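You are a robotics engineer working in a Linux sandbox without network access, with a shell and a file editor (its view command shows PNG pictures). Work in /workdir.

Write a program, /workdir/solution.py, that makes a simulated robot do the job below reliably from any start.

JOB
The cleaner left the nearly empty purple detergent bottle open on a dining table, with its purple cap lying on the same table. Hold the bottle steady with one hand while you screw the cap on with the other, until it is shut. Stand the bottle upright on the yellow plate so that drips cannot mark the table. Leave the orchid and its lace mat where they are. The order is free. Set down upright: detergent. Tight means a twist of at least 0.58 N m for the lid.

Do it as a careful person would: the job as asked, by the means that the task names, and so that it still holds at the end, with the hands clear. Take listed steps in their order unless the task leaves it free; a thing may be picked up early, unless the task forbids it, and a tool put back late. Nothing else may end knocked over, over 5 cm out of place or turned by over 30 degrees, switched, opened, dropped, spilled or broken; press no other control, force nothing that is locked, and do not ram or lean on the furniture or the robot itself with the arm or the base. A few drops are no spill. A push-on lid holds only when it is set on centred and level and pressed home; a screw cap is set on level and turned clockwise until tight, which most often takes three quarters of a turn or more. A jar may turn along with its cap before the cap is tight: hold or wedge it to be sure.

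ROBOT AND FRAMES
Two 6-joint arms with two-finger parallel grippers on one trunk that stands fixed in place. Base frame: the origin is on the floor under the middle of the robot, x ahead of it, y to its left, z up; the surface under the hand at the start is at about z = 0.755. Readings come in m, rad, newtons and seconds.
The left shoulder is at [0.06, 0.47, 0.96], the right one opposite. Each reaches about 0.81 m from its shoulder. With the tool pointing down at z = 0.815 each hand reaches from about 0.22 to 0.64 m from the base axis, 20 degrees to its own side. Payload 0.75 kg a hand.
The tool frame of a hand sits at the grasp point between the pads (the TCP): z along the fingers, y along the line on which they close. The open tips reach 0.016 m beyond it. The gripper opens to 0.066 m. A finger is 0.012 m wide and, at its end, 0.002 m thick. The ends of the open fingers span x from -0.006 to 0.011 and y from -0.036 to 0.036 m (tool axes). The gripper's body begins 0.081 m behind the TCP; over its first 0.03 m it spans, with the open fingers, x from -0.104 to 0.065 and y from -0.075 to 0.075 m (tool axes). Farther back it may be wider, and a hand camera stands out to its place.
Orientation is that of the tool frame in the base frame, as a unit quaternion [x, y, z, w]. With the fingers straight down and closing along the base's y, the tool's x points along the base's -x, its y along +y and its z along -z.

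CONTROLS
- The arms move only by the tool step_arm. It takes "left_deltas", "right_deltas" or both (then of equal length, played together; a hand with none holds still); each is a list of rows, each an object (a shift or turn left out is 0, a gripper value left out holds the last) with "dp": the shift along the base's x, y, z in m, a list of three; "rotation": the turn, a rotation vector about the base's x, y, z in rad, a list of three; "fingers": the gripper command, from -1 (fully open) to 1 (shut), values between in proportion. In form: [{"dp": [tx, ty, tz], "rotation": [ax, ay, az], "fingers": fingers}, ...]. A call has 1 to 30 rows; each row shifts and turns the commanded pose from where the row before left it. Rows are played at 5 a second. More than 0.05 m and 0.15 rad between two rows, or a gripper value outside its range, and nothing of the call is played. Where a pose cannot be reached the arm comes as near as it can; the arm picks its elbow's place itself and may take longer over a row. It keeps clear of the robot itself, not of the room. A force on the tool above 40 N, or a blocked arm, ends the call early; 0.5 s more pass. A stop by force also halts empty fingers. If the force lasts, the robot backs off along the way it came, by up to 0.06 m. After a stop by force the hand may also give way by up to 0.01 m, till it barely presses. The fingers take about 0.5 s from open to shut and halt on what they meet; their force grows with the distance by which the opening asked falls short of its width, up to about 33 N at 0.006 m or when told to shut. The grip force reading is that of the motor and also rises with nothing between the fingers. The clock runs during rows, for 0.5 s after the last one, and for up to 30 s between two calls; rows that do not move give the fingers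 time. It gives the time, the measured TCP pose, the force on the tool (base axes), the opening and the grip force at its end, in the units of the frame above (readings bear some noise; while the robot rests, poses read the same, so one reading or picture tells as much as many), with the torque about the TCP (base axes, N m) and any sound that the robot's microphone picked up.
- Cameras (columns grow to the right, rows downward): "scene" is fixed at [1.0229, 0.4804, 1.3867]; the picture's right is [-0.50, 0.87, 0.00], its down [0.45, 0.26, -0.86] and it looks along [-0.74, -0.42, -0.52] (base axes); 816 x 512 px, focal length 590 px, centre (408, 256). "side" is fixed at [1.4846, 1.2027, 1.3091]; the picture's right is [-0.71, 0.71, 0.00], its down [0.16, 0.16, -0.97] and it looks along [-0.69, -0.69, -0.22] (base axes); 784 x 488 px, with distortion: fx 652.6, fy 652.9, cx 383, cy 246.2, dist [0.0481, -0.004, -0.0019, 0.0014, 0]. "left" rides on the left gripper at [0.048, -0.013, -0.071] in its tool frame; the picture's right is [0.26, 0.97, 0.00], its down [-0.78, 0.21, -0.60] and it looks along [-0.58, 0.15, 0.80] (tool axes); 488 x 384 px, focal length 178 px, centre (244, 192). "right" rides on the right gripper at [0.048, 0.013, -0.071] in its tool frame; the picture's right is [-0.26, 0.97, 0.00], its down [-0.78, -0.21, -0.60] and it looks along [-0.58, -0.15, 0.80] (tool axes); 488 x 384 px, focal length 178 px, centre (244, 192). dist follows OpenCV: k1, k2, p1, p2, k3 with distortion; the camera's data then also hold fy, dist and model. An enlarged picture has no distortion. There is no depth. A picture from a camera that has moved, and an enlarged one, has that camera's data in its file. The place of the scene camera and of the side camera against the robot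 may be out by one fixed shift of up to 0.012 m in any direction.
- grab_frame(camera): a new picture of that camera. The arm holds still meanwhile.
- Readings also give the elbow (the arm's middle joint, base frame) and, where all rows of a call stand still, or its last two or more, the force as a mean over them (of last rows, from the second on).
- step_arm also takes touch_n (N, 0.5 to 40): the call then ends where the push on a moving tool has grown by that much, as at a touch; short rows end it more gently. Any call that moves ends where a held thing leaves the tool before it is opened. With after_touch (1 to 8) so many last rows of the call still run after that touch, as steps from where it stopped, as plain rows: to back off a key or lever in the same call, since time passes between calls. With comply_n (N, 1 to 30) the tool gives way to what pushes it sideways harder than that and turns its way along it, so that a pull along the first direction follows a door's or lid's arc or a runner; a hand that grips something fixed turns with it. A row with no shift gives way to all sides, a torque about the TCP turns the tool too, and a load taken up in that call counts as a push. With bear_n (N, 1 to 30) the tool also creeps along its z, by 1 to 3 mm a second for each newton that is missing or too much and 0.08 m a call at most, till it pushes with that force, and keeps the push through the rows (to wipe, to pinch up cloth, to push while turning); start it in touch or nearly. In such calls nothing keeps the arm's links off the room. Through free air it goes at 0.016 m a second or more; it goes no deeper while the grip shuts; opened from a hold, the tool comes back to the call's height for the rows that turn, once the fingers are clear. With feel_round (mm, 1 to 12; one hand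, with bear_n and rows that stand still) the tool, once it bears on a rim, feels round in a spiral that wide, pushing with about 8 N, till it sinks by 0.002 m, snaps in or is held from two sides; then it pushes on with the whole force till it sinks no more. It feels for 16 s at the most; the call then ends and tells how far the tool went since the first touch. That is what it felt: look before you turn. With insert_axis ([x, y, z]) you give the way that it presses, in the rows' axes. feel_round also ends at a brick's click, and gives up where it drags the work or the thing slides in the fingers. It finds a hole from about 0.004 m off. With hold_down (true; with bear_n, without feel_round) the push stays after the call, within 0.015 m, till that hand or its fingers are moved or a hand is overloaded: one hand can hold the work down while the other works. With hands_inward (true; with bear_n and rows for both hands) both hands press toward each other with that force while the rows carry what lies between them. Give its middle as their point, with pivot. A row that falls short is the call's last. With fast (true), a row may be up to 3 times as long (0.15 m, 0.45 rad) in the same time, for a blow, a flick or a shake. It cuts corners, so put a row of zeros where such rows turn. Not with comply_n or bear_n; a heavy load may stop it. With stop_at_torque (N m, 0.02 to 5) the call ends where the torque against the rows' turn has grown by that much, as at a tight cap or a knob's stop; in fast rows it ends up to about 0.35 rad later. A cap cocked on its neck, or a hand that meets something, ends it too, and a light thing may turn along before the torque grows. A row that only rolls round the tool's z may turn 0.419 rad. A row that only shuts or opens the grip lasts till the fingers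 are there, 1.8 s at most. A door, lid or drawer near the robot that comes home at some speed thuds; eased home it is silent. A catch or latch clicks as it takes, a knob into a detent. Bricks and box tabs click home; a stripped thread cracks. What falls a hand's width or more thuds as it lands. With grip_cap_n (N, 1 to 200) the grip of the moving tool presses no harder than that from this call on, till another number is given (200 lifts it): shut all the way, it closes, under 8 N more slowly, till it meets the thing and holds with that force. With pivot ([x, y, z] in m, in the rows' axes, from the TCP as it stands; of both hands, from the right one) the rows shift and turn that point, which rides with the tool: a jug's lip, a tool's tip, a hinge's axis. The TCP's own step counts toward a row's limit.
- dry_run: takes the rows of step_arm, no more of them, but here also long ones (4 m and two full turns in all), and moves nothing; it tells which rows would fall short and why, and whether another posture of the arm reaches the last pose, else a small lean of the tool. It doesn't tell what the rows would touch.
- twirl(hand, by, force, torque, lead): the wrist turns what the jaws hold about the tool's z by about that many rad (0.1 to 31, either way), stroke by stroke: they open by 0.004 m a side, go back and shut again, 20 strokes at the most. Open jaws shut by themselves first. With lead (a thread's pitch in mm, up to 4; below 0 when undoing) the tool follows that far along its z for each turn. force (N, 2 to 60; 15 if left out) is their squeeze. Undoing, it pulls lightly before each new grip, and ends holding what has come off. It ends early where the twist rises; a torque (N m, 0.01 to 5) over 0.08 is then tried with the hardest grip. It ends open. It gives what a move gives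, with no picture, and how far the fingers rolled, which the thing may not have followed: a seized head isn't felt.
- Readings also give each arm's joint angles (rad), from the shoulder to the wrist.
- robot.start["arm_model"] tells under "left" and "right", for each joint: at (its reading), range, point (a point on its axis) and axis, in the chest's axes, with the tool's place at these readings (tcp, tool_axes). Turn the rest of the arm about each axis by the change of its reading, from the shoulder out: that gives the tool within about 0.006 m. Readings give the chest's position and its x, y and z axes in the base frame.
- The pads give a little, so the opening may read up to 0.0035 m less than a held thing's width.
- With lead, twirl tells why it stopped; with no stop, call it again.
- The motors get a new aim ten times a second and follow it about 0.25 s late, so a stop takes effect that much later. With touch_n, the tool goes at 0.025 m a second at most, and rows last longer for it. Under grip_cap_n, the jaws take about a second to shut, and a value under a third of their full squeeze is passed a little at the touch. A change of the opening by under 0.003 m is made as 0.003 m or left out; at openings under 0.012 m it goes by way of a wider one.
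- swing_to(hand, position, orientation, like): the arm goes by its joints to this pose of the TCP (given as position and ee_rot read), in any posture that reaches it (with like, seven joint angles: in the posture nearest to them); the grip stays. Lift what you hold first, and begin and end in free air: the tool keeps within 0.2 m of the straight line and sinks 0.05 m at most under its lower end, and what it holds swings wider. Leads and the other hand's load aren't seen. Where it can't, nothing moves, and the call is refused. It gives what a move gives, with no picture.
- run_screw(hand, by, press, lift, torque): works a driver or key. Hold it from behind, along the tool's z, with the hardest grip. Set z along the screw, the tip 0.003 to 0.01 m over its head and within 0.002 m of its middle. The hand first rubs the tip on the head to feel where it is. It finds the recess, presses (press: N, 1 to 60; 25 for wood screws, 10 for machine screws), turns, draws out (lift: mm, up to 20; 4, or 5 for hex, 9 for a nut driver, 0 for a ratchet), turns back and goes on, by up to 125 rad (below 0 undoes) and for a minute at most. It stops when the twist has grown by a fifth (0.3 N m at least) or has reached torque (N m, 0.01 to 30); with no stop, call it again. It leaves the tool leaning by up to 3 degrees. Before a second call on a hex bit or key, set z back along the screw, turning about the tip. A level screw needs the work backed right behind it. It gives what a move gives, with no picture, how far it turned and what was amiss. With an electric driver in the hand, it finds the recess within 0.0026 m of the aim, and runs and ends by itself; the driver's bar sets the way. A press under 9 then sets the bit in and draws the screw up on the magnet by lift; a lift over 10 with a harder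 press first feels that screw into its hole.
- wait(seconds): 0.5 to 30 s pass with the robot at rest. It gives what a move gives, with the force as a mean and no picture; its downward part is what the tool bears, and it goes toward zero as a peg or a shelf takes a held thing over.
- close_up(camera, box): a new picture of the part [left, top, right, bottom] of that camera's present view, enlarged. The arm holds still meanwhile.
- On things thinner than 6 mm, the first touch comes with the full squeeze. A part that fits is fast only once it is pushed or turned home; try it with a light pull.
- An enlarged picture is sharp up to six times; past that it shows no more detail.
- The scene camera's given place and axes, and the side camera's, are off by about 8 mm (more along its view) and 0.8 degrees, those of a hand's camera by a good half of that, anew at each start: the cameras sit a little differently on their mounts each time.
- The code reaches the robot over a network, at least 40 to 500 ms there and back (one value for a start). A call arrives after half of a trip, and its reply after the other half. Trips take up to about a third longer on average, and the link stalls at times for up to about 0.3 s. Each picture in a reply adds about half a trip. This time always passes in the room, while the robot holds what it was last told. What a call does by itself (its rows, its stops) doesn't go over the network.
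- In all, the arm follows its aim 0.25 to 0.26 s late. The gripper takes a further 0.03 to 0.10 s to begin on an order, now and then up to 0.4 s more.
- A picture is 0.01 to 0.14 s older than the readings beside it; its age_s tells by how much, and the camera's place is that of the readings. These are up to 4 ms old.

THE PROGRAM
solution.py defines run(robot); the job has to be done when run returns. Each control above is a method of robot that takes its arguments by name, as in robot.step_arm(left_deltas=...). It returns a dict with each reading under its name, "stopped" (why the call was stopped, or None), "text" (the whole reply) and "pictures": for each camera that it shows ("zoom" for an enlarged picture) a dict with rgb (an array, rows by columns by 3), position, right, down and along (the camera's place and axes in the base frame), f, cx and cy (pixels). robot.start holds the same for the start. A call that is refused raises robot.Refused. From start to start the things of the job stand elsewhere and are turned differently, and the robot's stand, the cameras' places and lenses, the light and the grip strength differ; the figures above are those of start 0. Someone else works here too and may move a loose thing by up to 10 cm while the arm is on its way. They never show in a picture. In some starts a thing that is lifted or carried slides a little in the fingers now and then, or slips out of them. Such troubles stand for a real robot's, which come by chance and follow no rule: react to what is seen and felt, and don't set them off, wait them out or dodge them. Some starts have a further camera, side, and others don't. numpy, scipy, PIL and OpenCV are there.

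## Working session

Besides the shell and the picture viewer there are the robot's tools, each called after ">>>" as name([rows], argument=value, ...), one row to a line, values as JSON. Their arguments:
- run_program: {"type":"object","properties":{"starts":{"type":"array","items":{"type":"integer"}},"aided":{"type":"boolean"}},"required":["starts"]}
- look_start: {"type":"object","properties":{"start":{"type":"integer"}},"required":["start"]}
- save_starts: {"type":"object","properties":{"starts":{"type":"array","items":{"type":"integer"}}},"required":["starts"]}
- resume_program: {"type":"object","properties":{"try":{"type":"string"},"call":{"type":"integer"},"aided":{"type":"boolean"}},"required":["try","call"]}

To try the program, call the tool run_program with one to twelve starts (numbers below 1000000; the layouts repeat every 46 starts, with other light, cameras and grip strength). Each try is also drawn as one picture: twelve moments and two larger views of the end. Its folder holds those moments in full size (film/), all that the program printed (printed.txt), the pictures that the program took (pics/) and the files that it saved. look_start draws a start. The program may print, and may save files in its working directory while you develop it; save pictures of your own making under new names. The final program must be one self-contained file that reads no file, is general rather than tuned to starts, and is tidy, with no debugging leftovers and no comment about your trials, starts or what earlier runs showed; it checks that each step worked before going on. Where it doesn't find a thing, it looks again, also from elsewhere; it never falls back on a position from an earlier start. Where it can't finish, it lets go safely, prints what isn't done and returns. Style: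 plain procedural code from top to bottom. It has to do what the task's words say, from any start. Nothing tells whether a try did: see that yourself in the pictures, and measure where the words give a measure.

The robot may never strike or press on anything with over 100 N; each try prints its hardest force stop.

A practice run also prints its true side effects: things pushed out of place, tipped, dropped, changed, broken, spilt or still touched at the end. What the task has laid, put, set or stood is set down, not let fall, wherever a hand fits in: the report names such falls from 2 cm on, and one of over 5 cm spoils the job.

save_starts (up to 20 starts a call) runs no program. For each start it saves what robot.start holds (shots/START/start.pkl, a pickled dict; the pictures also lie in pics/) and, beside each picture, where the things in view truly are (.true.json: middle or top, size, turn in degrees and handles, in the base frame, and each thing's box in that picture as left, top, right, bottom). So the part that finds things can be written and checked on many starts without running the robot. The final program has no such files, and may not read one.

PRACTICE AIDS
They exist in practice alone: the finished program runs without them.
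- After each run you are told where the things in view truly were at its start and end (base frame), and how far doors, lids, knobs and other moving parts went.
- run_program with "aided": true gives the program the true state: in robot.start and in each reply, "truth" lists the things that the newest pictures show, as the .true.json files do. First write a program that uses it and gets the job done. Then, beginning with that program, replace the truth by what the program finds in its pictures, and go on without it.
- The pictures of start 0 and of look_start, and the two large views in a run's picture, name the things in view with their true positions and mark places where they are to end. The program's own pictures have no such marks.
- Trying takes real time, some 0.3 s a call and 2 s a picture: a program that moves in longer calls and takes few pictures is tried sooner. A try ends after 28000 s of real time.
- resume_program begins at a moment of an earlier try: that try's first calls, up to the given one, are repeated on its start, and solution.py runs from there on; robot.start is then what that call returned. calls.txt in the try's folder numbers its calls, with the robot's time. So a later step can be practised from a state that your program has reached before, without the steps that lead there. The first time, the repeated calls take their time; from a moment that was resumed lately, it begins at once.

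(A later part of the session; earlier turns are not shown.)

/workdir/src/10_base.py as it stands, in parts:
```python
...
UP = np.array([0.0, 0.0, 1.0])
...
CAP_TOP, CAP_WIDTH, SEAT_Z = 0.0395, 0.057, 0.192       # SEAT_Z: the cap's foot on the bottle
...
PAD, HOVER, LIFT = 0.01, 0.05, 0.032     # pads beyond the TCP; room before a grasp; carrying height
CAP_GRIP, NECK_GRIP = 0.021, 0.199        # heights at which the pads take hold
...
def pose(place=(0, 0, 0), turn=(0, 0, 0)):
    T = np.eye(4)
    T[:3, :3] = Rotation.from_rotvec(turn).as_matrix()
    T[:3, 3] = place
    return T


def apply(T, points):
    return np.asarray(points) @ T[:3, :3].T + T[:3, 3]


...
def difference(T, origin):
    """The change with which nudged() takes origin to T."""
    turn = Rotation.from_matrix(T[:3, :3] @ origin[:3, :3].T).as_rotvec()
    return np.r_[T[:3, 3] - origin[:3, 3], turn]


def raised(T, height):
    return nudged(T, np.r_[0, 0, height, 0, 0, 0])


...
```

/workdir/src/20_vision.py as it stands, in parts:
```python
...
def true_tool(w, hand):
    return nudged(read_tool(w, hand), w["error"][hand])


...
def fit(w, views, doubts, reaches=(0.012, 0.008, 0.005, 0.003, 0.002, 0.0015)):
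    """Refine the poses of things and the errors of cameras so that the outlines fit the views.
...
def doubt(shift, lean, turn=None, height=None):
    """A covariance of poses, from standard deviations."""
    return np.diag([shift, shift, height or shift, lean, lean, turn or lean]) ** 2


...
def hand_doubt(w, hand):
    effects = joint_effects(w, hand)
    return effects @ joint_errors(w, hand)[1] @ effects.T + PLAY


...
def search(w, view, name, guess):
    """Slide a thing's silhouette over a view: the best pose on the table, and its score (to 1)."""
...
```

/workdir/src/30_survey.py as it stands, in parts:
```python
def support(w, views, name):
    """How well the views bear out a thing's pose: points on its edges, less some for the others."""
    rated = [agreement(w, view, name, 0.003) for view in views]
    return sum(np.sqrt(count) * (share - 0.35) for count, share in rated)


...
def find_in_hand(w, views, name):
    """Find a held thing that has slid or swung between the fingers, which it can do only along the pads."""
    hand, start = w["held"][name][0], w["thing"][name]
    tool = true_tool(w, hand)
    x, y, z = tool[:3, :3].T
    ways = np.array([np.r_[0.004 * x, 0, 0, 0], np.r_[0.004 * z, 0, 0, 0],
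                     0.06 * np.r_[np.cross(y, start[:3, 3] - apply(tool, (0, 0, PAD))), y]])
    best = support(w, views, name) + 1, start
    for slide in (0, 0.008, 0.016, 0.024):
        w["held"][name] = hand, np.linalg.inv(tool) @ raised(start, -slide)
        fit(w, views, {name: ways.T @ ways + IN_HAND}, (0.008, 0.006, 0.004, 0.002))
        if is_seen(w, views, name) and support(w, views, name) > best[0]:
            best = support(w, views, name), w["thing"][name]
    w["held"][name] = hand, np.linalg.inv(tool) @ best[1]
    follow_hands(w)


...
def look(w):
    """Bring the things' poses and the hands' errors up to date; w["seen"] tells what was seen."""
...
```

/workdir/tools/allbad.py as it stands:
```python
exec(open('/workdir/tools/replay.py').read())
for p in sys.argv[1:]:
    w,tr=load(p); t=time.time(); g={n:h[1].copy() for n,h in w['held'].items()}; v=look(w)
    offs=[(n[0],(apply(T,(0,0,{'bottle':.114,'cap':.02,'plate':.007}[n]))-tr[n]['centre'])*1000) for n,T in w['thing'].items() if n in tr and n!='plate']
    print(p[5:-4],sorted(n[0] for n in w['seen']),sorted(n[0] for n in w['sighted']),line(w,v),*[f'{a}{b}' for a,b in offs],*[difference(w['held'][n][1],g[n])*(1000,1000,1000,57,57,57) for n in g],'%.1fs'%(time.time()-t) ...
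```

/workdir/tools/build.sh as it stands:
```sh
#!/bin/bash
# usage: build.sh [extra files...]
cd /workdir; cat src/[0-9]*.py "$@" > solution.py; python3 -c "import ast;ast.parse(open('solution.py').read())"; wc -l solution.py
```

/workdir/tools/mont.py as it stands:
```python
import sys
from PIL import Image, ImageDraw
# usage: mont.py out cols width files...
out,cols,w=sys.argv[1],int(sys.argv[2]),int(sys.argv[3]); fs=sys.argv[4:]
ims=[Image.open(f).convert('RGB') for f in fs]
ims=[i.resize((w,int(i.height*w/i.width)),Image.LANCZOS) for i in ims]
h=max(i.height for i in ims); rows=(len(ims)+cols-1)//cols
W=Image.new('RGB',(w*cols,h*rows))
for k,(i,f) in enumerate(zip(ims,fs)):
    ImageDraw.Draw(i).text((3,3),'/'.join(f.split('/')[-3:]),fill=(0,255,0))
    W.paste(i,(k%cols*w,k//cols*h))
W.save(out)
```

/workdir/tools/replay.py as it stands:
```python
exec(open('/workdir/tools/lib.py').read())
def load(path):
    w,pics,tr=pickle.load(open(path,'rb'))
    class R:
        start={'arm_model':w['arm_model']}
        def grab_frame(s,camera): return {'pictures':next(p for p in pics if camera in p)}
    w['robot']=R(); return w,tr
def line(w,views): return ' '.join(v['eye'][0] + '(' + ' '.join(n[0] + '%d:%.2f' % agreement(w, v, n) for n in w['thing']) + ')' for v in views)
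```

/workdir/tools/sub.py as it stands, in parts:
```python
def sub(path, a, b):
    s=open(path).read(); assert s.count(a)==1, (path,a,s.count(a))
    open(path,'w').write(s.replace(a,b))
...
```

```bash
cd /workdir && awk '/^STEP stand_on_plate/{f=1} f' runs/024_start63/dev.txt | head -90 | cut -c1-220; python3 tools/allbad.py runs/024_start63/bad*.pkl; python3 tools/mont.py /tmp/m.png 1 1500 runs/024_start63/look61.jpg runs/024_start63/look62.jpg runs/024_start63/look63.jpg
```

```text
STEP stand_on_plate
SAVE s07_stand_on_plate after call 290
   #291 step_arm right 2 [0 0 0] {'grip_cap_n': 200} [-1.0] t 375.8 p [409.4  67.1 872.2] z [ 4.8 55.5] F [-1.1 -0.6  1.8] M [-0.26, -0.04, -0.23] w 0.0659 0.0 
   #292 step_arm right 6 [ -4.9 -53.1  13.6]   t 377.9 p [404.1  14.1 872.5] z [ 4.6 55.3] F [ 10.7  11.5 -10.6] M [-0.23, 0.07, -0.3] w 0.0659 0.1 
   #293 step_arm right 14 [-125.7 -222.7  210.7]   t 381.5 p [ 283.  -205.9 1097.4] z [24.4 34.8] F [ 2.8  2.  -7.2] M [0.27, -0.17, 0.01] w 0.0659 0.0 
LOOK 55 stand_on_plate seen ['bottle', 'plate'] sighted ['left', 'right', 'scene'] held [] s(b181:0.87 p261:0.97) l(b331:0.96 p95:1.00) r(b126:0.67 p43:0.77)
     err ('l', array([ 2. ,  5.9,  1.6,  2.4, -0.4, -1.5])) ('r', array([ 3.8,  1. ,  0.8, -0. , -1. ,  0.6])) dev [1.8 0.3 1.7 0.2 0.  0.1] [1.6 0.7 0.  0.2 0.1 0.1] cpu 0.2
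      bottle [415.4 125.  757. ] yaw -103 lean 0.5
      plate [512.3 308.2 755.9] yaw 3 lean 0.1
PLAN bottle left tilt 0 heading -44 goal [512.3 308.2 759. ] -105 0.2s
   #297 step_arm left 6 [ 1.7 -1.5 -2.4]   t 385.4 p [ 406.7  127.2 1037.7] z [-0.9 -3.5] F [-10.6  10.   -5.5] M [-0.12, -0.19, 0.06] w 0.0659 0.0 
LOOK 56 reach_for seen ['bottle', 'plate'] sighted ['left', 'right', 'scene'] held [] s(b190:0.91 p262:0.98) l(b335:0.93 p97:1.00) r(b132:0.73 p44:0.91)
     err ('l', array([ 1.2,  6. ,  1.7,  2.3, -0.5, -1.7])) ('r', array([ 3.7,  2.2,  0.5,  0.1, -0.9,  0.3])) dev [ 1.1  0.4  1.7  0.1 -0.1 -0.1] [ 0.8  1.  -0.1  0.2  0.1 -0.1] cpu 0.2
      bottle [415.3 124.8 756.9] yaw -103 lean 0.5
      plate [512.3 308.2 755.8] yaw 3 lean 0.1
   #301 step_arm left 6 [ 3.9 -2.2 -3.7]   t 389.4 p [ 410.6  125.4 1034.3] z [-1.2 -2.8] F [-9.3  7.  -2.6] M [0.04, 0.0, 0.04] w 0.0659 0.0 
     ANEW
LOOK 57 reach_for seen ['bottle', 'plate'] sighted ['left', 'right', 'scene'] held [] s(b188:0.88 p263:0.97) l(b342:0.94 p93:1.00) r(b134:0.59 p44:0.89)
     err ('l', array([ 0.7,  6.5,  1.3,  2.2, -0.6, -1.6])) ('r', array([ 4.1,  2.4,  0.7,  0. , -0.9,  0.4])) dev [ 0.6  0.8  1.2  0.  -0.3 -0.1] [1.3 1.2 0.1 0.1 0.1 0. ] cpu 2.6
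      bottle [415.2 124.9 756.8] yaw -103 lean 0.4
      plate [512.3 308.2 755.8] yaw 3 lean 0.1
   #305 step_arm left 6 [ 2.2 -2.4 -2.4]   t 395.4 p [ 413.1  123.5 1031.2] z [-1.3 -2.5] F [-0.5  1.   2.6] M [0.29, 0.11, 0.06] w 0.0659 0.1 
     ANEW
LOOK 58 reach_for seen ['bottle', 'plate'] sighted ['left', 'right', 'scene'] held [] s(b185:0.91 p263:0.97) l(b349:0.89 p114:1.00) r(b134:0.62 p44:0.95)
     err ('l', array([ 0.4,  6.1,  0.9,  2.1, -0.6, -1.6])) ('r', array([ 3.9,  2.7,  1. ,  0.1, -1. ,  0.4])) dev [ 0.3  0.4  0.8 -0.  -0.2 -0.1] [ 1.   1.5  0.4  0.1  0.  -0. ] cpu 0.8
      bottle [415.1 124.9 756.6] yaw -103 lean 0.4
      plate [512.3 308.3 755.9] yaw 3 lean 0.1
   #309 step_arm left 6 [ 1.8 -1.7 -1.2]   t 399.6 p [ 415.8  121.3 1030.4] z [-0.8 -2.9] F [ 3.9 -4.7  5.8] M [0.27, 0.15, 0.01] w 0.0659 0.0 
LOOK 59 reach_for seen ['bottle', 'plate'] sighted ['left', 'right', 'scene'] held [] s(b175:0.87 p263:0.97) l(b313:0.93 p225:1.00) r(b129:0.64 p44:0.80)
     err ('l', array([ 0.8,  6.1,  0.3,  2.2, -0.4, -1.6])) ('r', array([ 4.2,  1.7,  0.8,  0.1, -0.9,  0.4])) dev [ 0.7  0.3  0.2 -0.  -0.  -0.1] [1.4 0.5 0.2 0.1 0.1 0. ] cpu 0.2
      bottle [415.  124.9 756.5] yaw -103 lean 0.3
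      plate [512.4 308.3 756. ] yaw 2 lean 0.1
   #313 step_arm left 3 [-0.7 -0.  -0.7]   t 402.7 p [ 416.   122.  1025.9] z [-0.9 -2.6] F [-4.5  4.9 -2. ] M [-0.16, -0.23, 0.06] w 0.0659 0.0 
LOOK 60 reach_for seen ['bottle', 'plate'] sighted ['left', 'right', 'scene'] held [] s(b175:0.86 p263:0.97) l(b312:0.93 p254:1.00) r(b131:0.62 p44:0.86)
     err ('l', array([ 0.3,  6. ,  0.5,  2.1, -0.5, -1.6])) ('r', array([ 3.9,  1.9,  0.8,  0.1, -0.8,  0.4])) dev [ 0.2  0.3  0.4 -0.  -0.1 -0.1] [1.1 0.7 0.2 0.1 0.2 0. ] cpu 0.2
      bottle [414.8 124.7 756.4] yaw -103 lean 0.3
      plate [512.4 308.3 756. ] yaw 2 lean 0.2
   #317 step_arm left 4 [-0.7 -1.5 -9. ]   t 406.0 p [ 415.9  120.1 1019. ] z [-0.6 -2.5] F [ 6.  -5.3  7.3] M [0.2, 0.25, 0.0] w 0.0659 0.0 
LOOK 61 reach_for seen ['bottle', 'plate'] sighted ['left', 'right', 'scene'] held [] s(b170:0.87 p263:0.98) l(b319:0.96 p235:0.99) r(b131:0.68 p44:0.98)
     err ('l', array([ 0.2,  5.9,  0.5,  2.2, -0.5, -1.6])) ('r', array([ 3.8,  2.4,  0.7,  0.2, -0.8,  0.3])) dev [ 0.1  0.2  0.4 -0.  -0.1 -0.1] [ 0.9  1.1  0.   0.2  0.2 -0.1] cpu 0.2
      bottle [414.9 124.8 756.3] yaw -103 lean 0.3
      plate [512.4 308.3 756.1] yaw 2 lean 0.2
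   #321 step_arm left 4 [-0.6 -0.  -7.7]   t 409.3 p [ 415.4  120.2 1009.2] z [-0.8 -2.3] F [ 8.  -6.6  5.8] M [0.21, 0.22, 0.03] w 0.0659 0.0 
   #322 step_arm left 8 [ -0.4  -0.2 -30.4]   t 411.7 p [414.6 120.6 975.1] z [-0.9 -2.1] F [10.5 -9.   4.1] M [0.28, 0.2, 0.01] w 0.0659 0.1 
  RESULT reach_for True
   #323 step_arm left 2 [0 0 0] {'grip_cap_n': 200} [1.0] t 413.1 p [414.4 120.4 974.4] z [-0.9 -2.2] F [ 14.4 -14.9   8.6] M [0.62, 0.3, 0.0] w 0.0558 33.1 
  RESULT pinch True
   #324 step_arm left 4 [ 0.   0.  34.7]   t 414.7 p [ 413.4  120.9 1006. ] z [-1.2 -2. ] F [ -9.2   9.2 -11.4] M [-0.24, -0.25, 0.02] w 0.0562 32.6 
     ANEW
LOOK 62 carry seen ['plate'] sighted ['right', 'scene'] held ['bottle'] s(b136:0.44 p261:0.99) l(b305:0.04 p237:0.98) r(b118:0.49 p43:0.93)
     err ('l', array([-1.7,  6.6, -2.6,  2.6, -0.6, -2.4])) ('r', array([ 4.4,  1.5,  1.2,  0.1, -1.1,  0.5])) dev [-1.9  0.9 -2.8  0.4 -0.3 -0.8] [ 1.5  0.2  0.5  0.1 -0.1  0.1] cpu 1.0
      GRIP bottle [ -1.2   0.7 219.8] [  0.7  -0.6 -57.3]
      bottle [410.9 129.5 783.6] yaw -109 lean 0.6
      plate [512.5 308.5 756.2] yaw 2 lean 0.2
   #328 step_arm left 9 [44.8 78.9  7.4]   t 419.7 p [ 457.3  196.8 1002.5] z [-2.5 -1.9] F [ 7.8 -7.1 -6.5] M [-0.13, -0.38, 0.02] w 0.0562 33.4 
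   #329 step_arm left 2 [ 0.   0.  10.6]   t 421.0 p [ 456.5  197.5 1012.8] z [-2.7 -1.8] F [ -1.4  -0.5 -11.7] M [-0.14, -0.36, 0.05] w 0.0562 32.8 
     ANEW
LOOK 63 carry seen ['bottle', 'plate'] sighted ['left', 'scene'] held ['bottle'] s(b153:0.68 p259:0.98) l(b366:0.48 p202:1.00) r(b81:0.46 p44:0.70)
     err ('l', array([ 2. ,  2.2, -0.9,  2.6,  0.4, -1.1])) ('r', array([ 3.7,  1.5,  1.1, -0. , -0.8,  0.2])) dev [ 2.9 -3.5 -1.2  0.4  0.3  0.6] [ 0.8  0.2  0.4  0.   0.2 -0.1] cpu 1.1
      GRIP bottle [  1.9   0.7 229.1] [  1.8  -1.6 -57.2]
      bottle [445.2 204.8 783.3] yaw -105 lean 1.1
      plate [529.8 339.4 755.2] yaw 0 lean 0.0
   #333 step_arm left 9 [44.7 78.9  7.9]   t 426.1 p [ 503.4  276.9 1026.6] z [-1.7 -3.5] F [ 2.5 -1.5 -4.5] M [0.21, 0.21, 0.05] w 0.0562 32.9 
     ANEW
LOOK 64 carry seen ['bottle', 'plate'] sighted ['left', 'right', 'scene'] held ['bottle'] s(b158:0.56 p226:1.00) l(b379:0.54 p187:0.99) r(b53:0.62 p71:0.70)
     err ('l', array([ 0.8,  1.9,  0.2,  2.5,  0.9, -1. ])) ('r', array([ 3.5,  2.1,  0.9, -0.1, -1. ,  0.3])) dev [ 2.8 -3.5  0.1  0.4  0.5  0.6] [ 0.6  0.8  0.2 -0.  -0.  -0.1] cpu 0.9
      GRIP bottle [  1.1   0.7 230.5] [  2.   -1.3 -57.2]
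      bottle [493.3 276.1 796.6] yaw -105 lean 1.4
      plate [530.  339.5 755.3] yaw 0 lean 0.0
   #337 step_arm left 7 [35.7 58.  -5.5]   t 430.8 p [ 537.3  336.  1034.6] z [-0.3 -3.1] F [-8.5  2.4 -2.6] M [0.01, 0.29, 0.02] w 0.0562 32.7 
LOOK 65 carry seen ['bottle', 'plate'] sighted ['left', 'right', 'scene'] held ['bottle'] s(b183:0.57 p206:1.00) l(b403:0.60 p132:0.99) r(b44:0.73 p75:0.95)
     err ('l', array([-0.7,  1.4, -0.2,  2.5,  1.3, -1.3])) ('r', array([ 3.3,  1.9,  1.1,  0.1, -0.9,  0.2])) dev [ 2.  -3.7 -0.3  0.4  0.5  0.2] [ 0.6  0.8  0.2  0.1  0.1 -0.1] cpu 0.2
      GRIP bottle [  0.4   0.4 231.4] [  1.8  -1.1 -57.3]
      bottle [530.1 335.5 803.1] yaw -105 lean 1.1
      plate [530.  339.6 755.4] yaw 0 lean 0.0
   #341 step_arm left 8 [  1.6  -0.  -24.1]   t 434.8 p [ 539.5  336.6 1010. ] z [-0.5 -2.5] F [ 7.  -1.   4.1] M [-0.04, 0.29, 0.03] w 0.0562 32.7 
   #342 step_arm left 3 [-0.1 -0.5 -5.7]   t 436.2 p [ 539.3  336.6 1007.1] z [-0.6 -2.3] F [-10.9   3.7  -4.5] M [-0.14, -0.34, 0.05] w 0.0562 32.7 
   #343 step_arm left 8 [0 0 0] {'bear_n': 2, 'insert_axis': [0, 0, -1]}  t 438.7 p [539.2 335.4 997.4] z [-0.6 -2.2] F [17.  -4.6 14.8] M [0.4, 0.57, 0.02] w 0.0562 33.0 
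   #344 step_arm left 8 [0 0 0] {'bear_n': 2, 'insert_axis': [0, 0, -1]}  t 441.1 p [539.2 335.  996.9] z [-0.4 -2.1] F [16.4 -3.6 14.6] M [0.44, 0.51, 0.0] w 0.0558 33.2 
   #345 step_arm left 8 [0 0 0] {'bear_n': 2, 'insert_axis': [0, 0, -1]}  t 443.5 p [538.6 334.5 996.6] z [-0.4 -2.1] F [16.7 -5.  15.7] M [0.45, 0.57, 0.02] w 0.0558 32.9 
   #346 step_arm left 8 [0 0 0] {'bear_n': 2, 'insert_axis': [0, 0, -1]}  t 445.9 p [538.6 333.9 996.4] z [-0.2 -2.1] F [14.1 -4.2 16.9] M [0.45, 0.73, 0.04] w 0.0558 33.8 
   #347 step_arm left 2 [0 0 0] {'grip_cap_n': 200} [-1.0] t 447.1 p [539.  333.8 994.3] z [-0.2 -2.1] F [ 4.3 -1.6  5.5] M [0.01, 0.32, -0.01] w 0.0659 0.3 
   #348 step_arm left 6 [ 1.4 -0.3 55. ]   t 449.1 p [ 539.2  334.5 1047.1] z [-0.3 -2. ] F [-23.9   6.3 -10.7] M [0.03, -0.35, 0.0] w 0.0659 0.0 
     ANEW
  CAPCHECK 9.4
LOOK 66 check_cap seen ['bottle', 'plate'] sighted ['left', 'right', 'scene'] held [] s(p207:1.00 b200:0.87) l(p185:0.97 b322:0.95) r(p66:0.86 b62:0.90)
     err ('l', array([-7.5,  2. , -0.1,  2.4, -0. , -1.2])) ('r', array([ 3.5,  2.9,  0.5, -0.1, -0.9,  0.4])) dev [-4.7 -2.8 -0.4  0.3 -0.7  0.1] [ 0.7  1.4 -0.1  0.1  0.1 -0. ] cpu 1.6
      plate [529.7 339.3 755.2] yaw 0 lean 0.1
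      bottle [513.3 327.8 760.9] yaw -103 lean 2.2
STEP stand_on_plate
024_start63/bad62 ['p'] ['r', 's'] s(b136:0.44 p261:0.99) l(b305:0.04 p237:0.98) r(b118:0.49 p43:0.93) [ 1.   0.2  1.2 -0.5 -0.2  5.3] 1.0s
024_start63/bad63 ['b', 'p'] ['l', 's'] s(b153:0.68 p259:0.98) l(b366:0.48 p202:1.00) r(b81:0.46 p44:0.70) [ 3.1  0.   9.3 -1.  -1.1 -0.8] 1.0s
```

View /tmp/m.png

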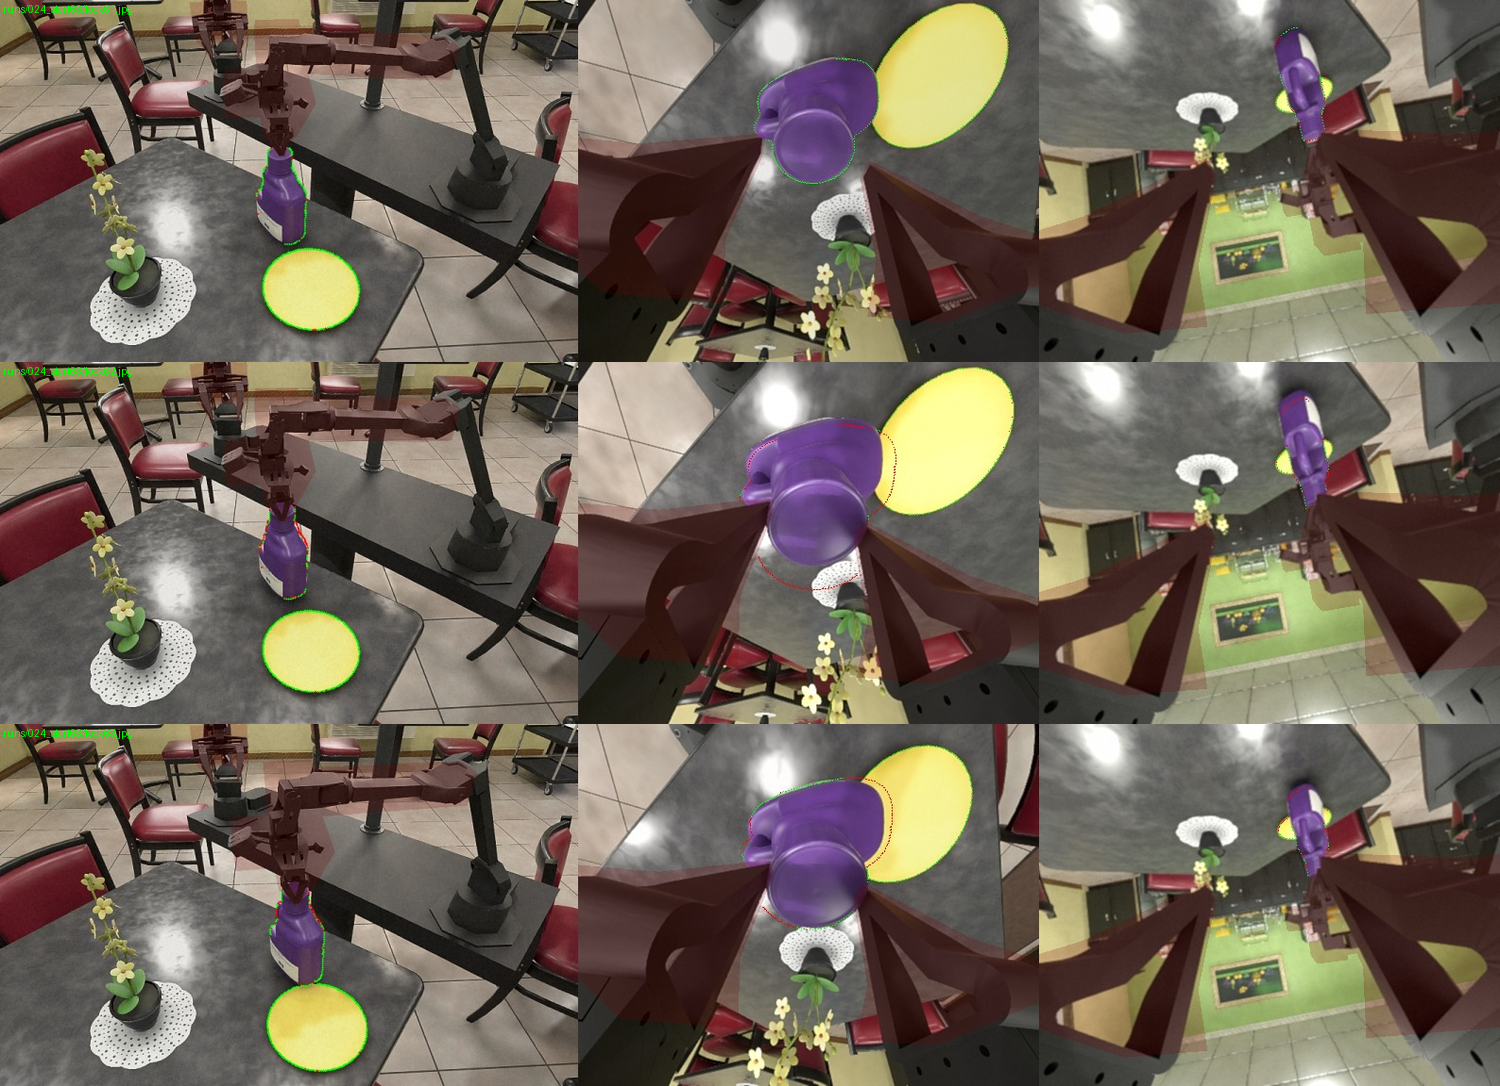

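```bash
cd /workdir && cat tools/replay.py; cat > /tmp/t63.py <<'EOF'
exec(open('/workdir/tools/replay.py').read())
for p in ['runs/024_start63/bad62.pkl','runs/024_start63/bad63.pkl']:
    w,tr=load(p); g0=w['held']['bottle'][1].copy(); v=look(w)
    res=[]
    for dz in (0,.008,.016):
      for dx in (-.008,0,.008):
        for sw in (-.06,0,.06):
            w['error']['left']=w['expected']['left']
            G=pose((dx,0,dz))@pose((0,0,PAD),(0,sw,0))@pose((0,0,-PAD))@g0
            w['held']['bottle']=('left',G)
            fit(w,v,{'bottle':doubt(.005,.05,.1),'left':hand_doubt(w,'left')},(0.012,0.008,0.006,0.004,0.002))
            G=w['held']['bottle'][1]
            res.append((support(w,v,'bottle'),(dz,dx,sw),(apply(G,(0,0,SEAT_Z+CAP_GRIP))-apply(g0,(0,0,SEAT_Z+CAP_GRIP)))*1000,np.degrees(difference(G,g0)[3:]),line(w,v),w['thing']['bottle'][:3,3]*1000))
    for r in sorted(res,key=lambda r:-r[0])[:6]: print('%.1f'%r[0],*r[1:])
    print()
EOF
python3 /tmp/t63.py
```

```text
exec(open('/workdir/tools/lib.py').read())
def load(path):
    w,pics,tr=pickle.load(open(path,'rb'))
    class R:
        start={'arm_model':w['arm_model']}
        def grab_frame(s,camera): return {'pictures':next(p for p in pics if camera in p)}
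    w['robot']=R(); return w,tr
def line(w,views): return ' '.join(v['eye'][0] + '(' + ' '.join(n[0] + '%d:%.2f' % agreement(w, v, n) for n in w['thing']) + ')' for v in views)
23.8 (0.008, 0, -0.06) [ 3.3 -0.6 18.7] [ 3.1 -0.8  2.4] s(b155:0.85 p261:0.99) l(b317:0.72 p257:0.52) r(b115:0.70 p41:0.95) [403.3 119.7 770.8]
23.8 (0.016, 0, -0.06) [ 3.4 -0.6 18.7] [ 3.1 -0.6  1.8] s(b156:0.85 p261:0.99) l(b309:0.83 p253:0.96) r(b110:0.78 p41:0.95) [403.  119.2 770.2]
23.8 (0.016, -0.008, 0) [ 3.3 -0.5 18.8] [ 3.2 -0.4  2.1] s(b158:0.87 p261:0.99) l(b313:0.90 p250:0.96) r(b109:0.72 p41:0.95) [402.8 119.3 770.4]
23.7 (0.016, 0, 0) [ 3.3 -0.6 18.7] [ 3.2 -0.2  2.1] s(b159:0.87 p261:0.99) l(b312:0.95 p244:0.96) r(b110:0.72 p41:0.95) [402.5 119.6 770.3]
23.6 (0.008, 0.008, -0.06) [ 3.4 -0.7 18.6] [ 3.2 -0.3  2.2] s(b161:0.85 p261:0.99) l(b312:0.95 p253:0.80) r(b108:0.69 p41:0.95) [402.7 119.8 770.9]
23.5 (0.016, -0.008, 0.06) [ 3.2 -0.5 18.8] [ 3.3 -0.1  2.2] s(b163:0.85 p261:0.99) l(b309:0.94 p247:0.91) r(b110:0.68 p41:0.95) [402.4 119.5 770.4]

22.9 (0.016, 0, -0.06) [ 1.6  1.  17.2] [ 2.9 -0.2 -3.3] s(b165:0.76 p259:0.98) l(b321:0.91 p206:0.61) r(b80:0.82 p42:0.69) [437.7 198.5 776.5]
22.2 (0.016, 0, 0) [ 1.5  1.1 17.3] [ 2.9  0.2 -3.3] s(b158:0.74 p259:0.98) l(b308:0.96 p207:0.84) r(b79:0.82 p42:0.69) [437.2 198.6 776.6]
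22.1 (0.016, -0.008, 0) [ 1.5  1.  17.3] [ 2.9 -0.1 -3.3] s(b163:0.75 p259:0.98) l(b307:0.94 p201:0.78) r(b80:0.79 p42:0.69) [437.6 198.4 776.4]
22.1 (0.016, 0.008, 0.06) [ 1.3  1.2 17.4] [ 2.9  0.6 -3.4] s(b162:0.72 p260:0.98) l(b319:0.97 p205:0.82) r(b79:0.77 p42:0.69) [436.6 199.6 776.8]
21.7 (0.008, -0.008, 0) [ 1.7  1.  17.1] [ 2.8 -0.2 -3.2] s(b161:0.77 p259:0.98) l(b320:0.90 p206:0.45) r(b76:0.71 p42:0.69) [438.3 199.3 777.7]
21.6 (0.016, 0, 0.06) [ 1.4  1.1 17.3] [ 2.9  0.4 -3.4] s(b161:0.76 p260:0.98) l(b313:0.97 p205:0.89) r(b80:0.71 p42:0.69) [437.3 198.9 776.9]
```

```bash
cd /workdir && for r in 022 024; do grep -h "^LOOK.* carry " runs/${r}_start*/dev.txt | wc -l; done; grep "^LOOK.* carry " runs/02[24]_start*/dev.txt | python3 -c "
import sys,re,ast
for l in sys.stdin:
    s=ast.literal_eval(re.search(r'seen (\[.*?\])',l).group(1)); h=ast.literal_eval(re.search(r'held (\[.*?\])',l).group(1))
    if h and h[0] not in s: print(l.strip()[:230])
"; ls runs/02[24]_start*/bad*.pkl | wc -l; python3 tools/allbad.py runs/02[24]_start*/bad*.pkl > /tmp/allbad_before.txt; cat /tmp/allbad_before.txt | cut -c1-220
```

```text
181
164
runs/022_start46/dev.txt:LOOK 16 carry seen ['cap', 'plate'] sighted ['scene'] held ['bottle'] s(b111:0.23 c83:0.95 p246:1.00) l(b268:0.05 c0:0.00 p0:0.00) r(b128:0.27 c36:0.61 p70:0.96)
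runs/022_start46/dev.txt:LOOK 17 carry seen ['cap', 'plate'] sighted ['scene'] held ['bottle'] s(b110:0.31 c83:0.95 p246:1.00) l(b246:0.15 c0:0.00 p0:0.00) r(b128:0.30 c19:0.58 p52:0.96)
runs/022_start46/dev.txt:LOOK 18 carry seen ['cap', 'plate'] sighted ['scene'] held ['bottle'] s(b102:0.33 c83:0.94 p246:1.00) l(b246:0.12 c0:0.00 p0:0.00) r(b149:0.16 c0:0.00 p36:0.97)
runs/022_start46/dev.txt:LOOK 19 carry seen ['cap', 'plate'] sighted ['scene'] held ['bottle'] s(b83:0.36 c82:0.98 p246:1.00) l(b262:0.11 c0:0.00 p0:0.00) r(b129:0.20 c0:0.00 p24:1.00)
runs/022_start46/dev.txt:LOOK 20 carry seen ['cap', 'plate'] sighted ['scene'] held ['bottle'] s(b75:0.16 c82:0.98 p246:1.00) l(b240:0.12 c0:0.00 p0:0.00) r(b106:0.17 c0:0.00 p26:0.88)
runs/022_start46/dev.txt:LOOK 21 carry seen ['cap', 'plate'] sighted ['scene'] held ['bottle'] s(b72:0.28 c82:0.98 p246:1.00) l(b254:0.11 c0:0.00 p0:0.00) r(b82:0.24 c0:0.00 p35:0.97)
runs/024_start63/dev.txt:LOOK 62 carry seen ['plate'] sighted ['right', 'scene'] held ['bottle'] s(b136:0.44 p261:0.99) l(b305:0.04 p237:0.98) r(b118:0.49 p43:0.93)
runs/024_start95/dev.txt:LOOK 8 carry seen ['bottle', 'plate'] sighted ['left', 'right', 'scene'] held ['cap'] s(b189:0.80 c0:0.00 p199:1.00) l(b110:0.45 c82:0.34 p153:1.00) r(b139:0.80 c10:1.00 p39:1.00)
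15
022_start46/bad16 ['c', 'p'] ['s'] s(b111:0.23 c83:0.95 p246:1.00) l(b268:0.05 c0:0.00 p0:0.00) r(b128:0.27 c36:0.61 p70:0.96) [-0.1 -0.4  0.2  1.7  0.1  2.5] 1.0s
022_start46/bad17 ['c', 'p'] ['s'] s(b110:0.31 c83:0.95 p246:1.00) l(b246:0.15 c0:0.00 p0:0.00) r(b128:0.30 c19:0.58 p52:0.96) [-1.7 -0.9 -0.2 -1.7  1.8  1.3] 1.0s
022_start46/bad18 ['c', 'p'] ['s'] s(b102:0.33 c83:0.94 p246:1.00) l(b246:0.12 c0:0.00 p0:0.00) r(b149:0.16 c0:0.00 p36:0.97) [ 0.2  0.5  0.1  1.7 -0.2  0.5] 0.9s
022_start46/bad19 ['c', 'p'] ['s'] s(b83:0.36 c82:0.98 p246:1.00) l(b262:0.11 c0:0.00 p0:0.00) r(b129:0.20 c0:0.00 p24:1.00) [ 0.9 -0.1  0.7  3.8 -0.9  4.8] 0.9s
022_start46/bad20 ['c', 'p'] ['s'] s(b75:0.16 c82:0.98 p246:1.00) l(b240:0.12 c0:0.00 p0:0.00) r(b106:0.17 c0:0.00 p26:0.88) [ 0.1 -0.3  0.3  2.5  0.3  3.5] 0.9s
022_start46/bad21 ['c', 'p'] ['s'] s(b72:0.28 c82:0.98 p246:1.00) l(b254:0.11 c0:0.00 p0:0.00) r(b82:0.24 c0:0.00 p35:0.97) [ 0.6 -0.2  0.4  1.8 -0.8  2.3] 0.9s
022_start49/bad08 ['b', 'c', 'p'] ['r', 's'] s(b217:0.89 c27:0.93 p187:1.00) l(b116:0.45 c93:0.38 p0:0.00) r(b139:0.83 c12:1.00 p41:0.98) [-0.2  0.1 -0.2 -0.1  0.   0. ] 0.8s
022_start51/bad29 ['b', 'c', 'p'] ['l', 's'] s(b147:0.85 c85:0.96 p251:1.00) l(b276:0.88 c0:0.00 p43:1.00) r(b94:0.55 c0:0.00 p0:0.00) [-0.2 -0.4  0.3  0.1 -0.   0.3] 0.9s
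022_start59/bad31 ['b', 'c', 'p'] ['l', 's'] s(c77:0.91 p233:1.00 b141:0.87) l(c0:0.00 p116:1.00 b342:0.88) r(c0:0.00 p0:0.00 b98:0.58) [-0.1  0.1 -0.1  0.  -0.   0.7] 0.6s
022_start59/bad44 ['c', 'p'] ['l', 's'] s(c19:0.74 p150:1.00 b0:0.00) l(c197:0.97 p223:0.98 b13:1.00) 0.5s
024_start63/bad62 ['p'] ['r', 's'] s(b136:0.44 p261:0.99) l(b305:0.04 p237:0.98) r(b118:0.49 p43:0.93) [ 1.   0.2  1.2 -0.5 -0.2  5.3] 0.9s
024_start63/bad63 ['b', 'p'] ['l', 's'] s(b153:0.68 p259:0.98) l(b366:0.48 p202:1.00) r(b81:0.46 p44:0.70) [ 3.1  0.   9.3 -1.  -1.1 -0.8] 1.0s
024_start95/bad08 ['b', 'p'] ['l', 'r', 's'] s(b189:0.80 c0:0.00 p199:1.00) l(b110:0.45 c82:0.34 p153:1.00) r(b139:0.80 c10:1.00 p39:1.00) [-0.1 -0.3  0.2 -0.  -0.2 -0. ] 2.5s
024_start97/bad28 ['b', 'c', 'p'] ['l', 's'] s(p178:0.99 b202:0.40 c79:0.97) l(p99:1.00 b330:0.87 c0:0.00) r(p11:1.00 b78:0.54 c0:0.00) [-0.5 -0.1  0.2  0.  -0.1  0.1] 0.9s
024_start97/bad29 ['b', 'c', 'p'] ['l', 's'] s(p184:0.98 b184:0.60 c79:0.97) l(p0:0.00 b322:0.85 c0:0.00) r(p12:0.83 b89:0.45 c0:0.00) [-0.5 -0.  -0.1  0.  -0.1  0.6] 1.0s
```

```bash
cd /workdir && python3 tools/mont.py /tmp/m.png 1 1400 runs/022_start46/look15.jpg runs/022_start46/look16.jpg runs/022_start46/look19.jpg runs/024_start95/look08.jpg; grep -A22 "^LOOK 15 " runs/022_start46/dev.txt | cut -c1-200
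```

```text
LOOK 15 carry seen ['bottle', 'cap', 'plate'] sighted ['left', 'right', 'scene'] held ['bottle'] s(b112:0.93 c83:0.94 p246:1.00) l(b269:0.95 c0:0.00 p0:0.00) r(b127:0.80 c37:0.65 p98:0.97)
     err ('l', array([-3.4, -0.5, -1.1, -1.8,  1.4,  0.2])) ('r', array([-4.4, -6.1, -4.7,  0.9,  5.7, -2.1])) dev [ 0.1  0.9  0.5 -0.3 -0.4 -0. ] [ 0.9 -1.4  0.5  0.1  0.5  0.3] cpu 0.3
      GRIP bottle [126.9   2.6 161.2] [-36.9  -0.8 -43.8]
      bottle [456.1 -49.6 780.1] yaw 31 lean 0.9
      cap [481.  264.2 758.7] yaw 0 lean 0.0
      plate [477.9 264.3 754.7] yaw -1 lean 0.2
   #87 step_arm left 9 [-11.1  26.4   6.9]   t 115.5 p [442.2 -23.3 996.8] z [ 27.2 -24.6] F [ 13.5 -20.9   0.6] M [0.48, 0.08, 0.16] w 0.0499 25.7 
     ANEW
LOOK 16 carry seen ['cap', 'plate'] sighted ['scene'] held ['bottle'] s(b111:0.23 c83:0.95 p246:1.00) l(b268:0.05 c0:0.00 p0:0.00) r(b128:0.27 c36:0.61 p70:0.96)
     err ('l', array([-3.1, -0.8, -0.2, -1.8,  1.6,  0.7])) ('r', array([-4.2, -5.7, -4.7,  0.8,  5.4, -1.9])) dev [-0.  -0.  -0.7 -0.1 -0.1  0.1] [ 1.  -1.   0.5  0.   0.2  0.4] cpu 1.1
      GRIP bottle [126.8   2.3 161.5] [-37.   -1.2 -43.8]
      bottle [439.5 -32.8 791.5] yaw 8 lean 1.2
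      cap [481.  264.1 758.6] yaw 0 lean 0.0
      plate [477.9 264.3 754.8] yaw -1 lean 0.2
   #91 step_arm left 10 [-13.1  22.1  -4.4]   t 121.1 p [428.4  -3.  995.6] z [ 16.5 -32.8] F [ 13.6 -17.3  -0.3] M [-0.28, -0.31, 0.12] w 0.0499 26.2 
     ANEW
LOOK 17 carry seen ['cap', 'plate'] sighted ['scene'] held ['bottle'] s(b110:0.31 c83:0.95 p246:1.00) l(b246:0.15 c0:0.00 p0:0.00) r(b128:0.30 c19:0.58 p52:0.96)
     err ('l', array([-0.9, -1. ,  1.7, -1.9,  1. ,  1.1])) ('r', array([-4.9, -4.7, -4.7,  0.8,  5.4, -2. ])) dev [ 1.2 -0.1 -0.8 -0.2 -0.6  0.1] [ 0.4 -0.   0.5  0.   0.2  0.4] cpu 1.1
      GRIP bottle [125.1   1.4 161.3] [-38.3  -3.3 -42.5]
      bottle [427.6 -17.1 793.6] yaw -13 lean 1.6
      cap [480.9 263.9 758.5] yaw 0 lean 0.0
      plate [477.9 264.4 754.8] yaw -1 lean 0.2
   #95 step_arm left 9 [-5.2 27.8 -7. ]   t 126.5 p [422.   29.8 994.5] z [  1.7 -37.2] F [-3.6  0.8 -2.8] M [-0.01, -0.39, 0.22] w 0.0499 25.6 
```

View /tmp/m.png

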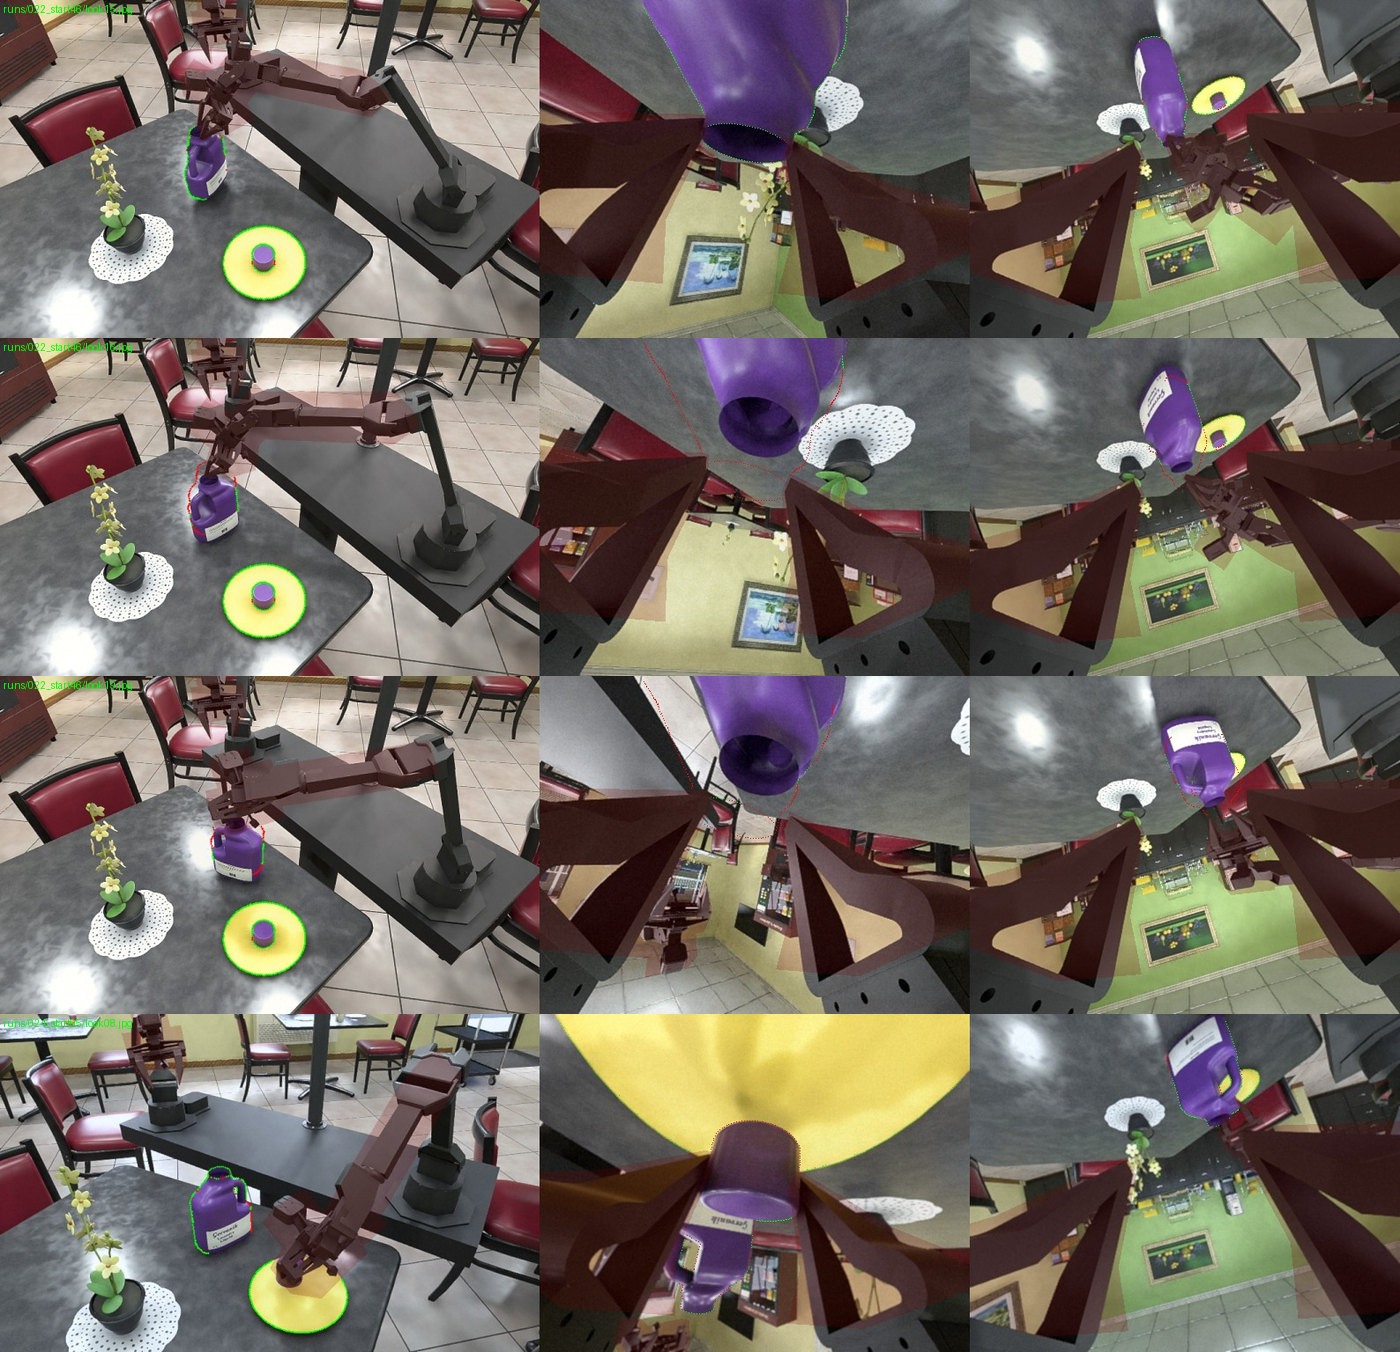

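```bash
cd /workdir && cat tools/sub.py; cp -r src src_024; python3 - <<'EOF'
exec(open('/workdir/tools/sub.py').read())
sub(S,'''    """Find a held thing that has slid or swung between the fingers, which it can do only along the pads."""
    hand, start = w["held"][name][0], w["thing"][name]
    tool = true_tool(w, hand)
    x, y, z = tool[:3, :3].T
    ways = np.array([np.r_[0.004 * x, 0, 0, 0], np.r_[0.004 * z, 0, 0, 0],
                     0.06 * np.r_[np.cross(y, start[:3, 3] - apply(tool, (0, 0, PAD))), y]])
    best = support(w, views, name) + 1, start
    for slide in (0, 0.008, 0.016, 0.024):
        w["held"][name] = hand, np.linalg.inv(tool) @ raised(start, -slide)
''','''    """Find a held thing that has slid or swung along the pads; far out, it can also rock across them."""
    hand, start = w["held"][name][0], w["thing"][name]
    tool = true_tool(w, hand)
    x, y, z = tool[:3, :3].T
    best = support(w, views, name) + 1, start
    for slide in np.arange(0, 0.045 if name == "bottle" else 0.025, 0.008):
        lever = start[:3, 3] - slide * UP - apply(tool, (0, 0, PAD))
        ways = np.array([np.r_[0.004 * x, 0, 0, 0], np.r_[0.004 * z, 0, 0, 0],
                         0.06 * np.r_[np.cross(y, lever), y], 2 * slide * np.r_[np.cross(x, lever), x]])
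        w["held"][name] = hand, np.linalg.inv(tool) @ raised(start, -slide)
''')
EOF
tools/build.sh tools/dev.py; python3 tools/allbad.py runs/02[24]_start*/bad*.pkl | cut -c1-220
```

```text
def sub(path, a, b):
    s=open(path).read(); assert s.count(a)==1, (path,a,s.count(a))
    open(path,'w').write(s.replace(a,b))
def subf(path, name, new):
    import re
    s=open(path).read()
    m=re.search(r'^def %s\(.*?(?=^\n\n(?:def |# ---|[A-Z_]+ = )|\Z)'%name, s, re.S|re.M); assert m,(path,name)
    open(path,'w').write(s[:m.start()]+new.strip('\n')+'\n'+s[m.end():])
B,V,S,A,C,R,D=['/workdir/'+p for p in ('src/10_base.py','src/20_vision.py','src/30_survey.py','src/40_arms.py','src/50_steps.py','src/60_run.py','tools/dev.py')]
1511 solution.py
022_start46/bad16 ['b', 'c', 'p'] ['l', 'r', 's'] s(b145:0.86 c83:0.95 p246:1.00) l(b253:0.85 c0:0.00 p0:0.00) r(b145:0.72 c36:0.61 p78:0.96) [23.6  6.3 29.1  2.7  0.4  5.4] 1.1s
022_start46/bad17 ['b', 'c', 'p'] ['l', 'r', 's'] s(b126:0.86 c83:0.95 p246:1.00) l(b255:0.82 c0:0.00 p0:0.00) r(b152:0.73 c31:0.55 p62:0.92) [22.7  6.2 29.9  1.3 -0.2  2.8] 1.1s
022_start46/bad18 ['b', 'c', 'p'] ['l', 'r', 's'] s(b118:0.74 c82:0.94 p246:1.00) l(b251:0.89 c0:0.00 p0:0.00) r(b148:0.66 c10:0.70 p43:0.95) [24.3  7.1 29.6  3.2 -1.9  1.8] 1.0s
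022_start46/bad19 ['b', 'c', 'p'] ['l', 'r', 's'] s(b117:0.79 c82:0.98 p246:1.00) l(b254:0.65 c0:0.00 p0:0.00) r(b149:0.61 c0:0.00 p29:1.00) [26.2  5.9 28.4  1.4 -1.1  0.8] 1.0s
022_start46/bad20 ['b', 'c', 'p'] ['l', 'r', 's'] s(b107:0.84 c82:0.98 p246:1.00) l(b252:0.81 c0:0.00 p0:0.00) r(b125:0.66 c0:0.00 p25:1.00) [25.2  5.7 28.2 -2.1 -0.1 -3.9] 1.0s
022_start46/bad21 ['b', 'c', 'p'] ['l', 'r', 's'] s(b98:0.79 c82:0.98 p246:1.00) l(b256:0.79 c0:0.00 p0:0.00) r(b123:0.76 c0:0.00 p34:1.00) [20.6  5.1 30.6 -4.4 -1.8 -7.7] 1.0s
022_start49/bad08 ['b', 'c', 'p'] ['r', 's'] s(b217:0.89 c27:0.93 p187:1.00) l(b116:0.45 c93:0.38 p0:0.00) r(b139:0.83 c12:1.00 p41:0.98) [-0.2  0.1 -0.2 -0.1  0.   0. ] 0.8s
022_start51/bad29 ['b', 'c', 'p'] ['l', 's'] s(b147:0.85 c85:0.96 p251:1.00) l(b276:0.88 c0:0.00 p43:1.00) r(b94:0.55 c0:0.00 p0:0.00) [-0.2 -0.4  0.3  0.1 -0.   0.3] 0.9s
022_start59/bad31 ['b', 'c', 'p'] ['l', 's'] s(c77:0.91 p233:1.00 b141:0.87) l(c0:0.00 p116:1.00 b342:0.88) r(c0:0.00 p0:0.00 b98:0.58) [-0.1  0.1 -0.1  0.  -0.   0.7] 0.6s
022_start59/bad44 ['c', 'p'] ['l', 's'] s(c19:0.74 p150:1.00 b0:0.00) l(c197:0.97 p223:0.98 b13:1.00) 0.5s
024_start63/bad62 ['b', 'p'] ['l', 'r', 's'] s(b153:0.86 p263:0.98) l(b316:0.81 p252:0.99) r(b117:0.76 p43:0.86) [  1.4 -12.1  18.4   3.   -0.6   1.7] 1.0s
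024_start63/bad63 ['b', 'p'] ['l', 'r', 's'] s(b157:0.76 p259:0.98) l(b319:0.97 p210:1.00) r(b78:0.87 p42:0.81) [  1.8 -10.   17.1   3.    0.1  -3.5] 1.1s
024_start95/bad08 ['b', 'p'] ['l', 'r', 's'] s(b189:0.80 c0:0.00 p199:1.00) l(b110:0.45 c82:0.34 p153:1.00) r(b139:0.80 c10:1.00 p39:1.00) [-0.1 -0.3  0.2 -0.  -0.2 -0. ] 2.6s
024_start97/bad28 ['b', 'c', 'p'] ['l', 's'] s(p178:0.99 b202:0.40 c79:0.97) l(p99:1.00 b330:0.87 c0:0.00) r(p11:1.00 b78:0.54 c0:0.00) [-0.5 -0.1  0.2  0.  -0.1  0.1] 1.0s
024_start97/bad29 ['b', 'c', 'p'] ['l', 's'] s(p184:0.98 b184:0.60 c79:0.97) l(p0:0.00 b322:0.85 c0:0.00) r(p12:0.83 b89:0.45 c0:0.00) [-0.5 -0.  -0.1  0.  -0.1  0.6] 1.1s
```

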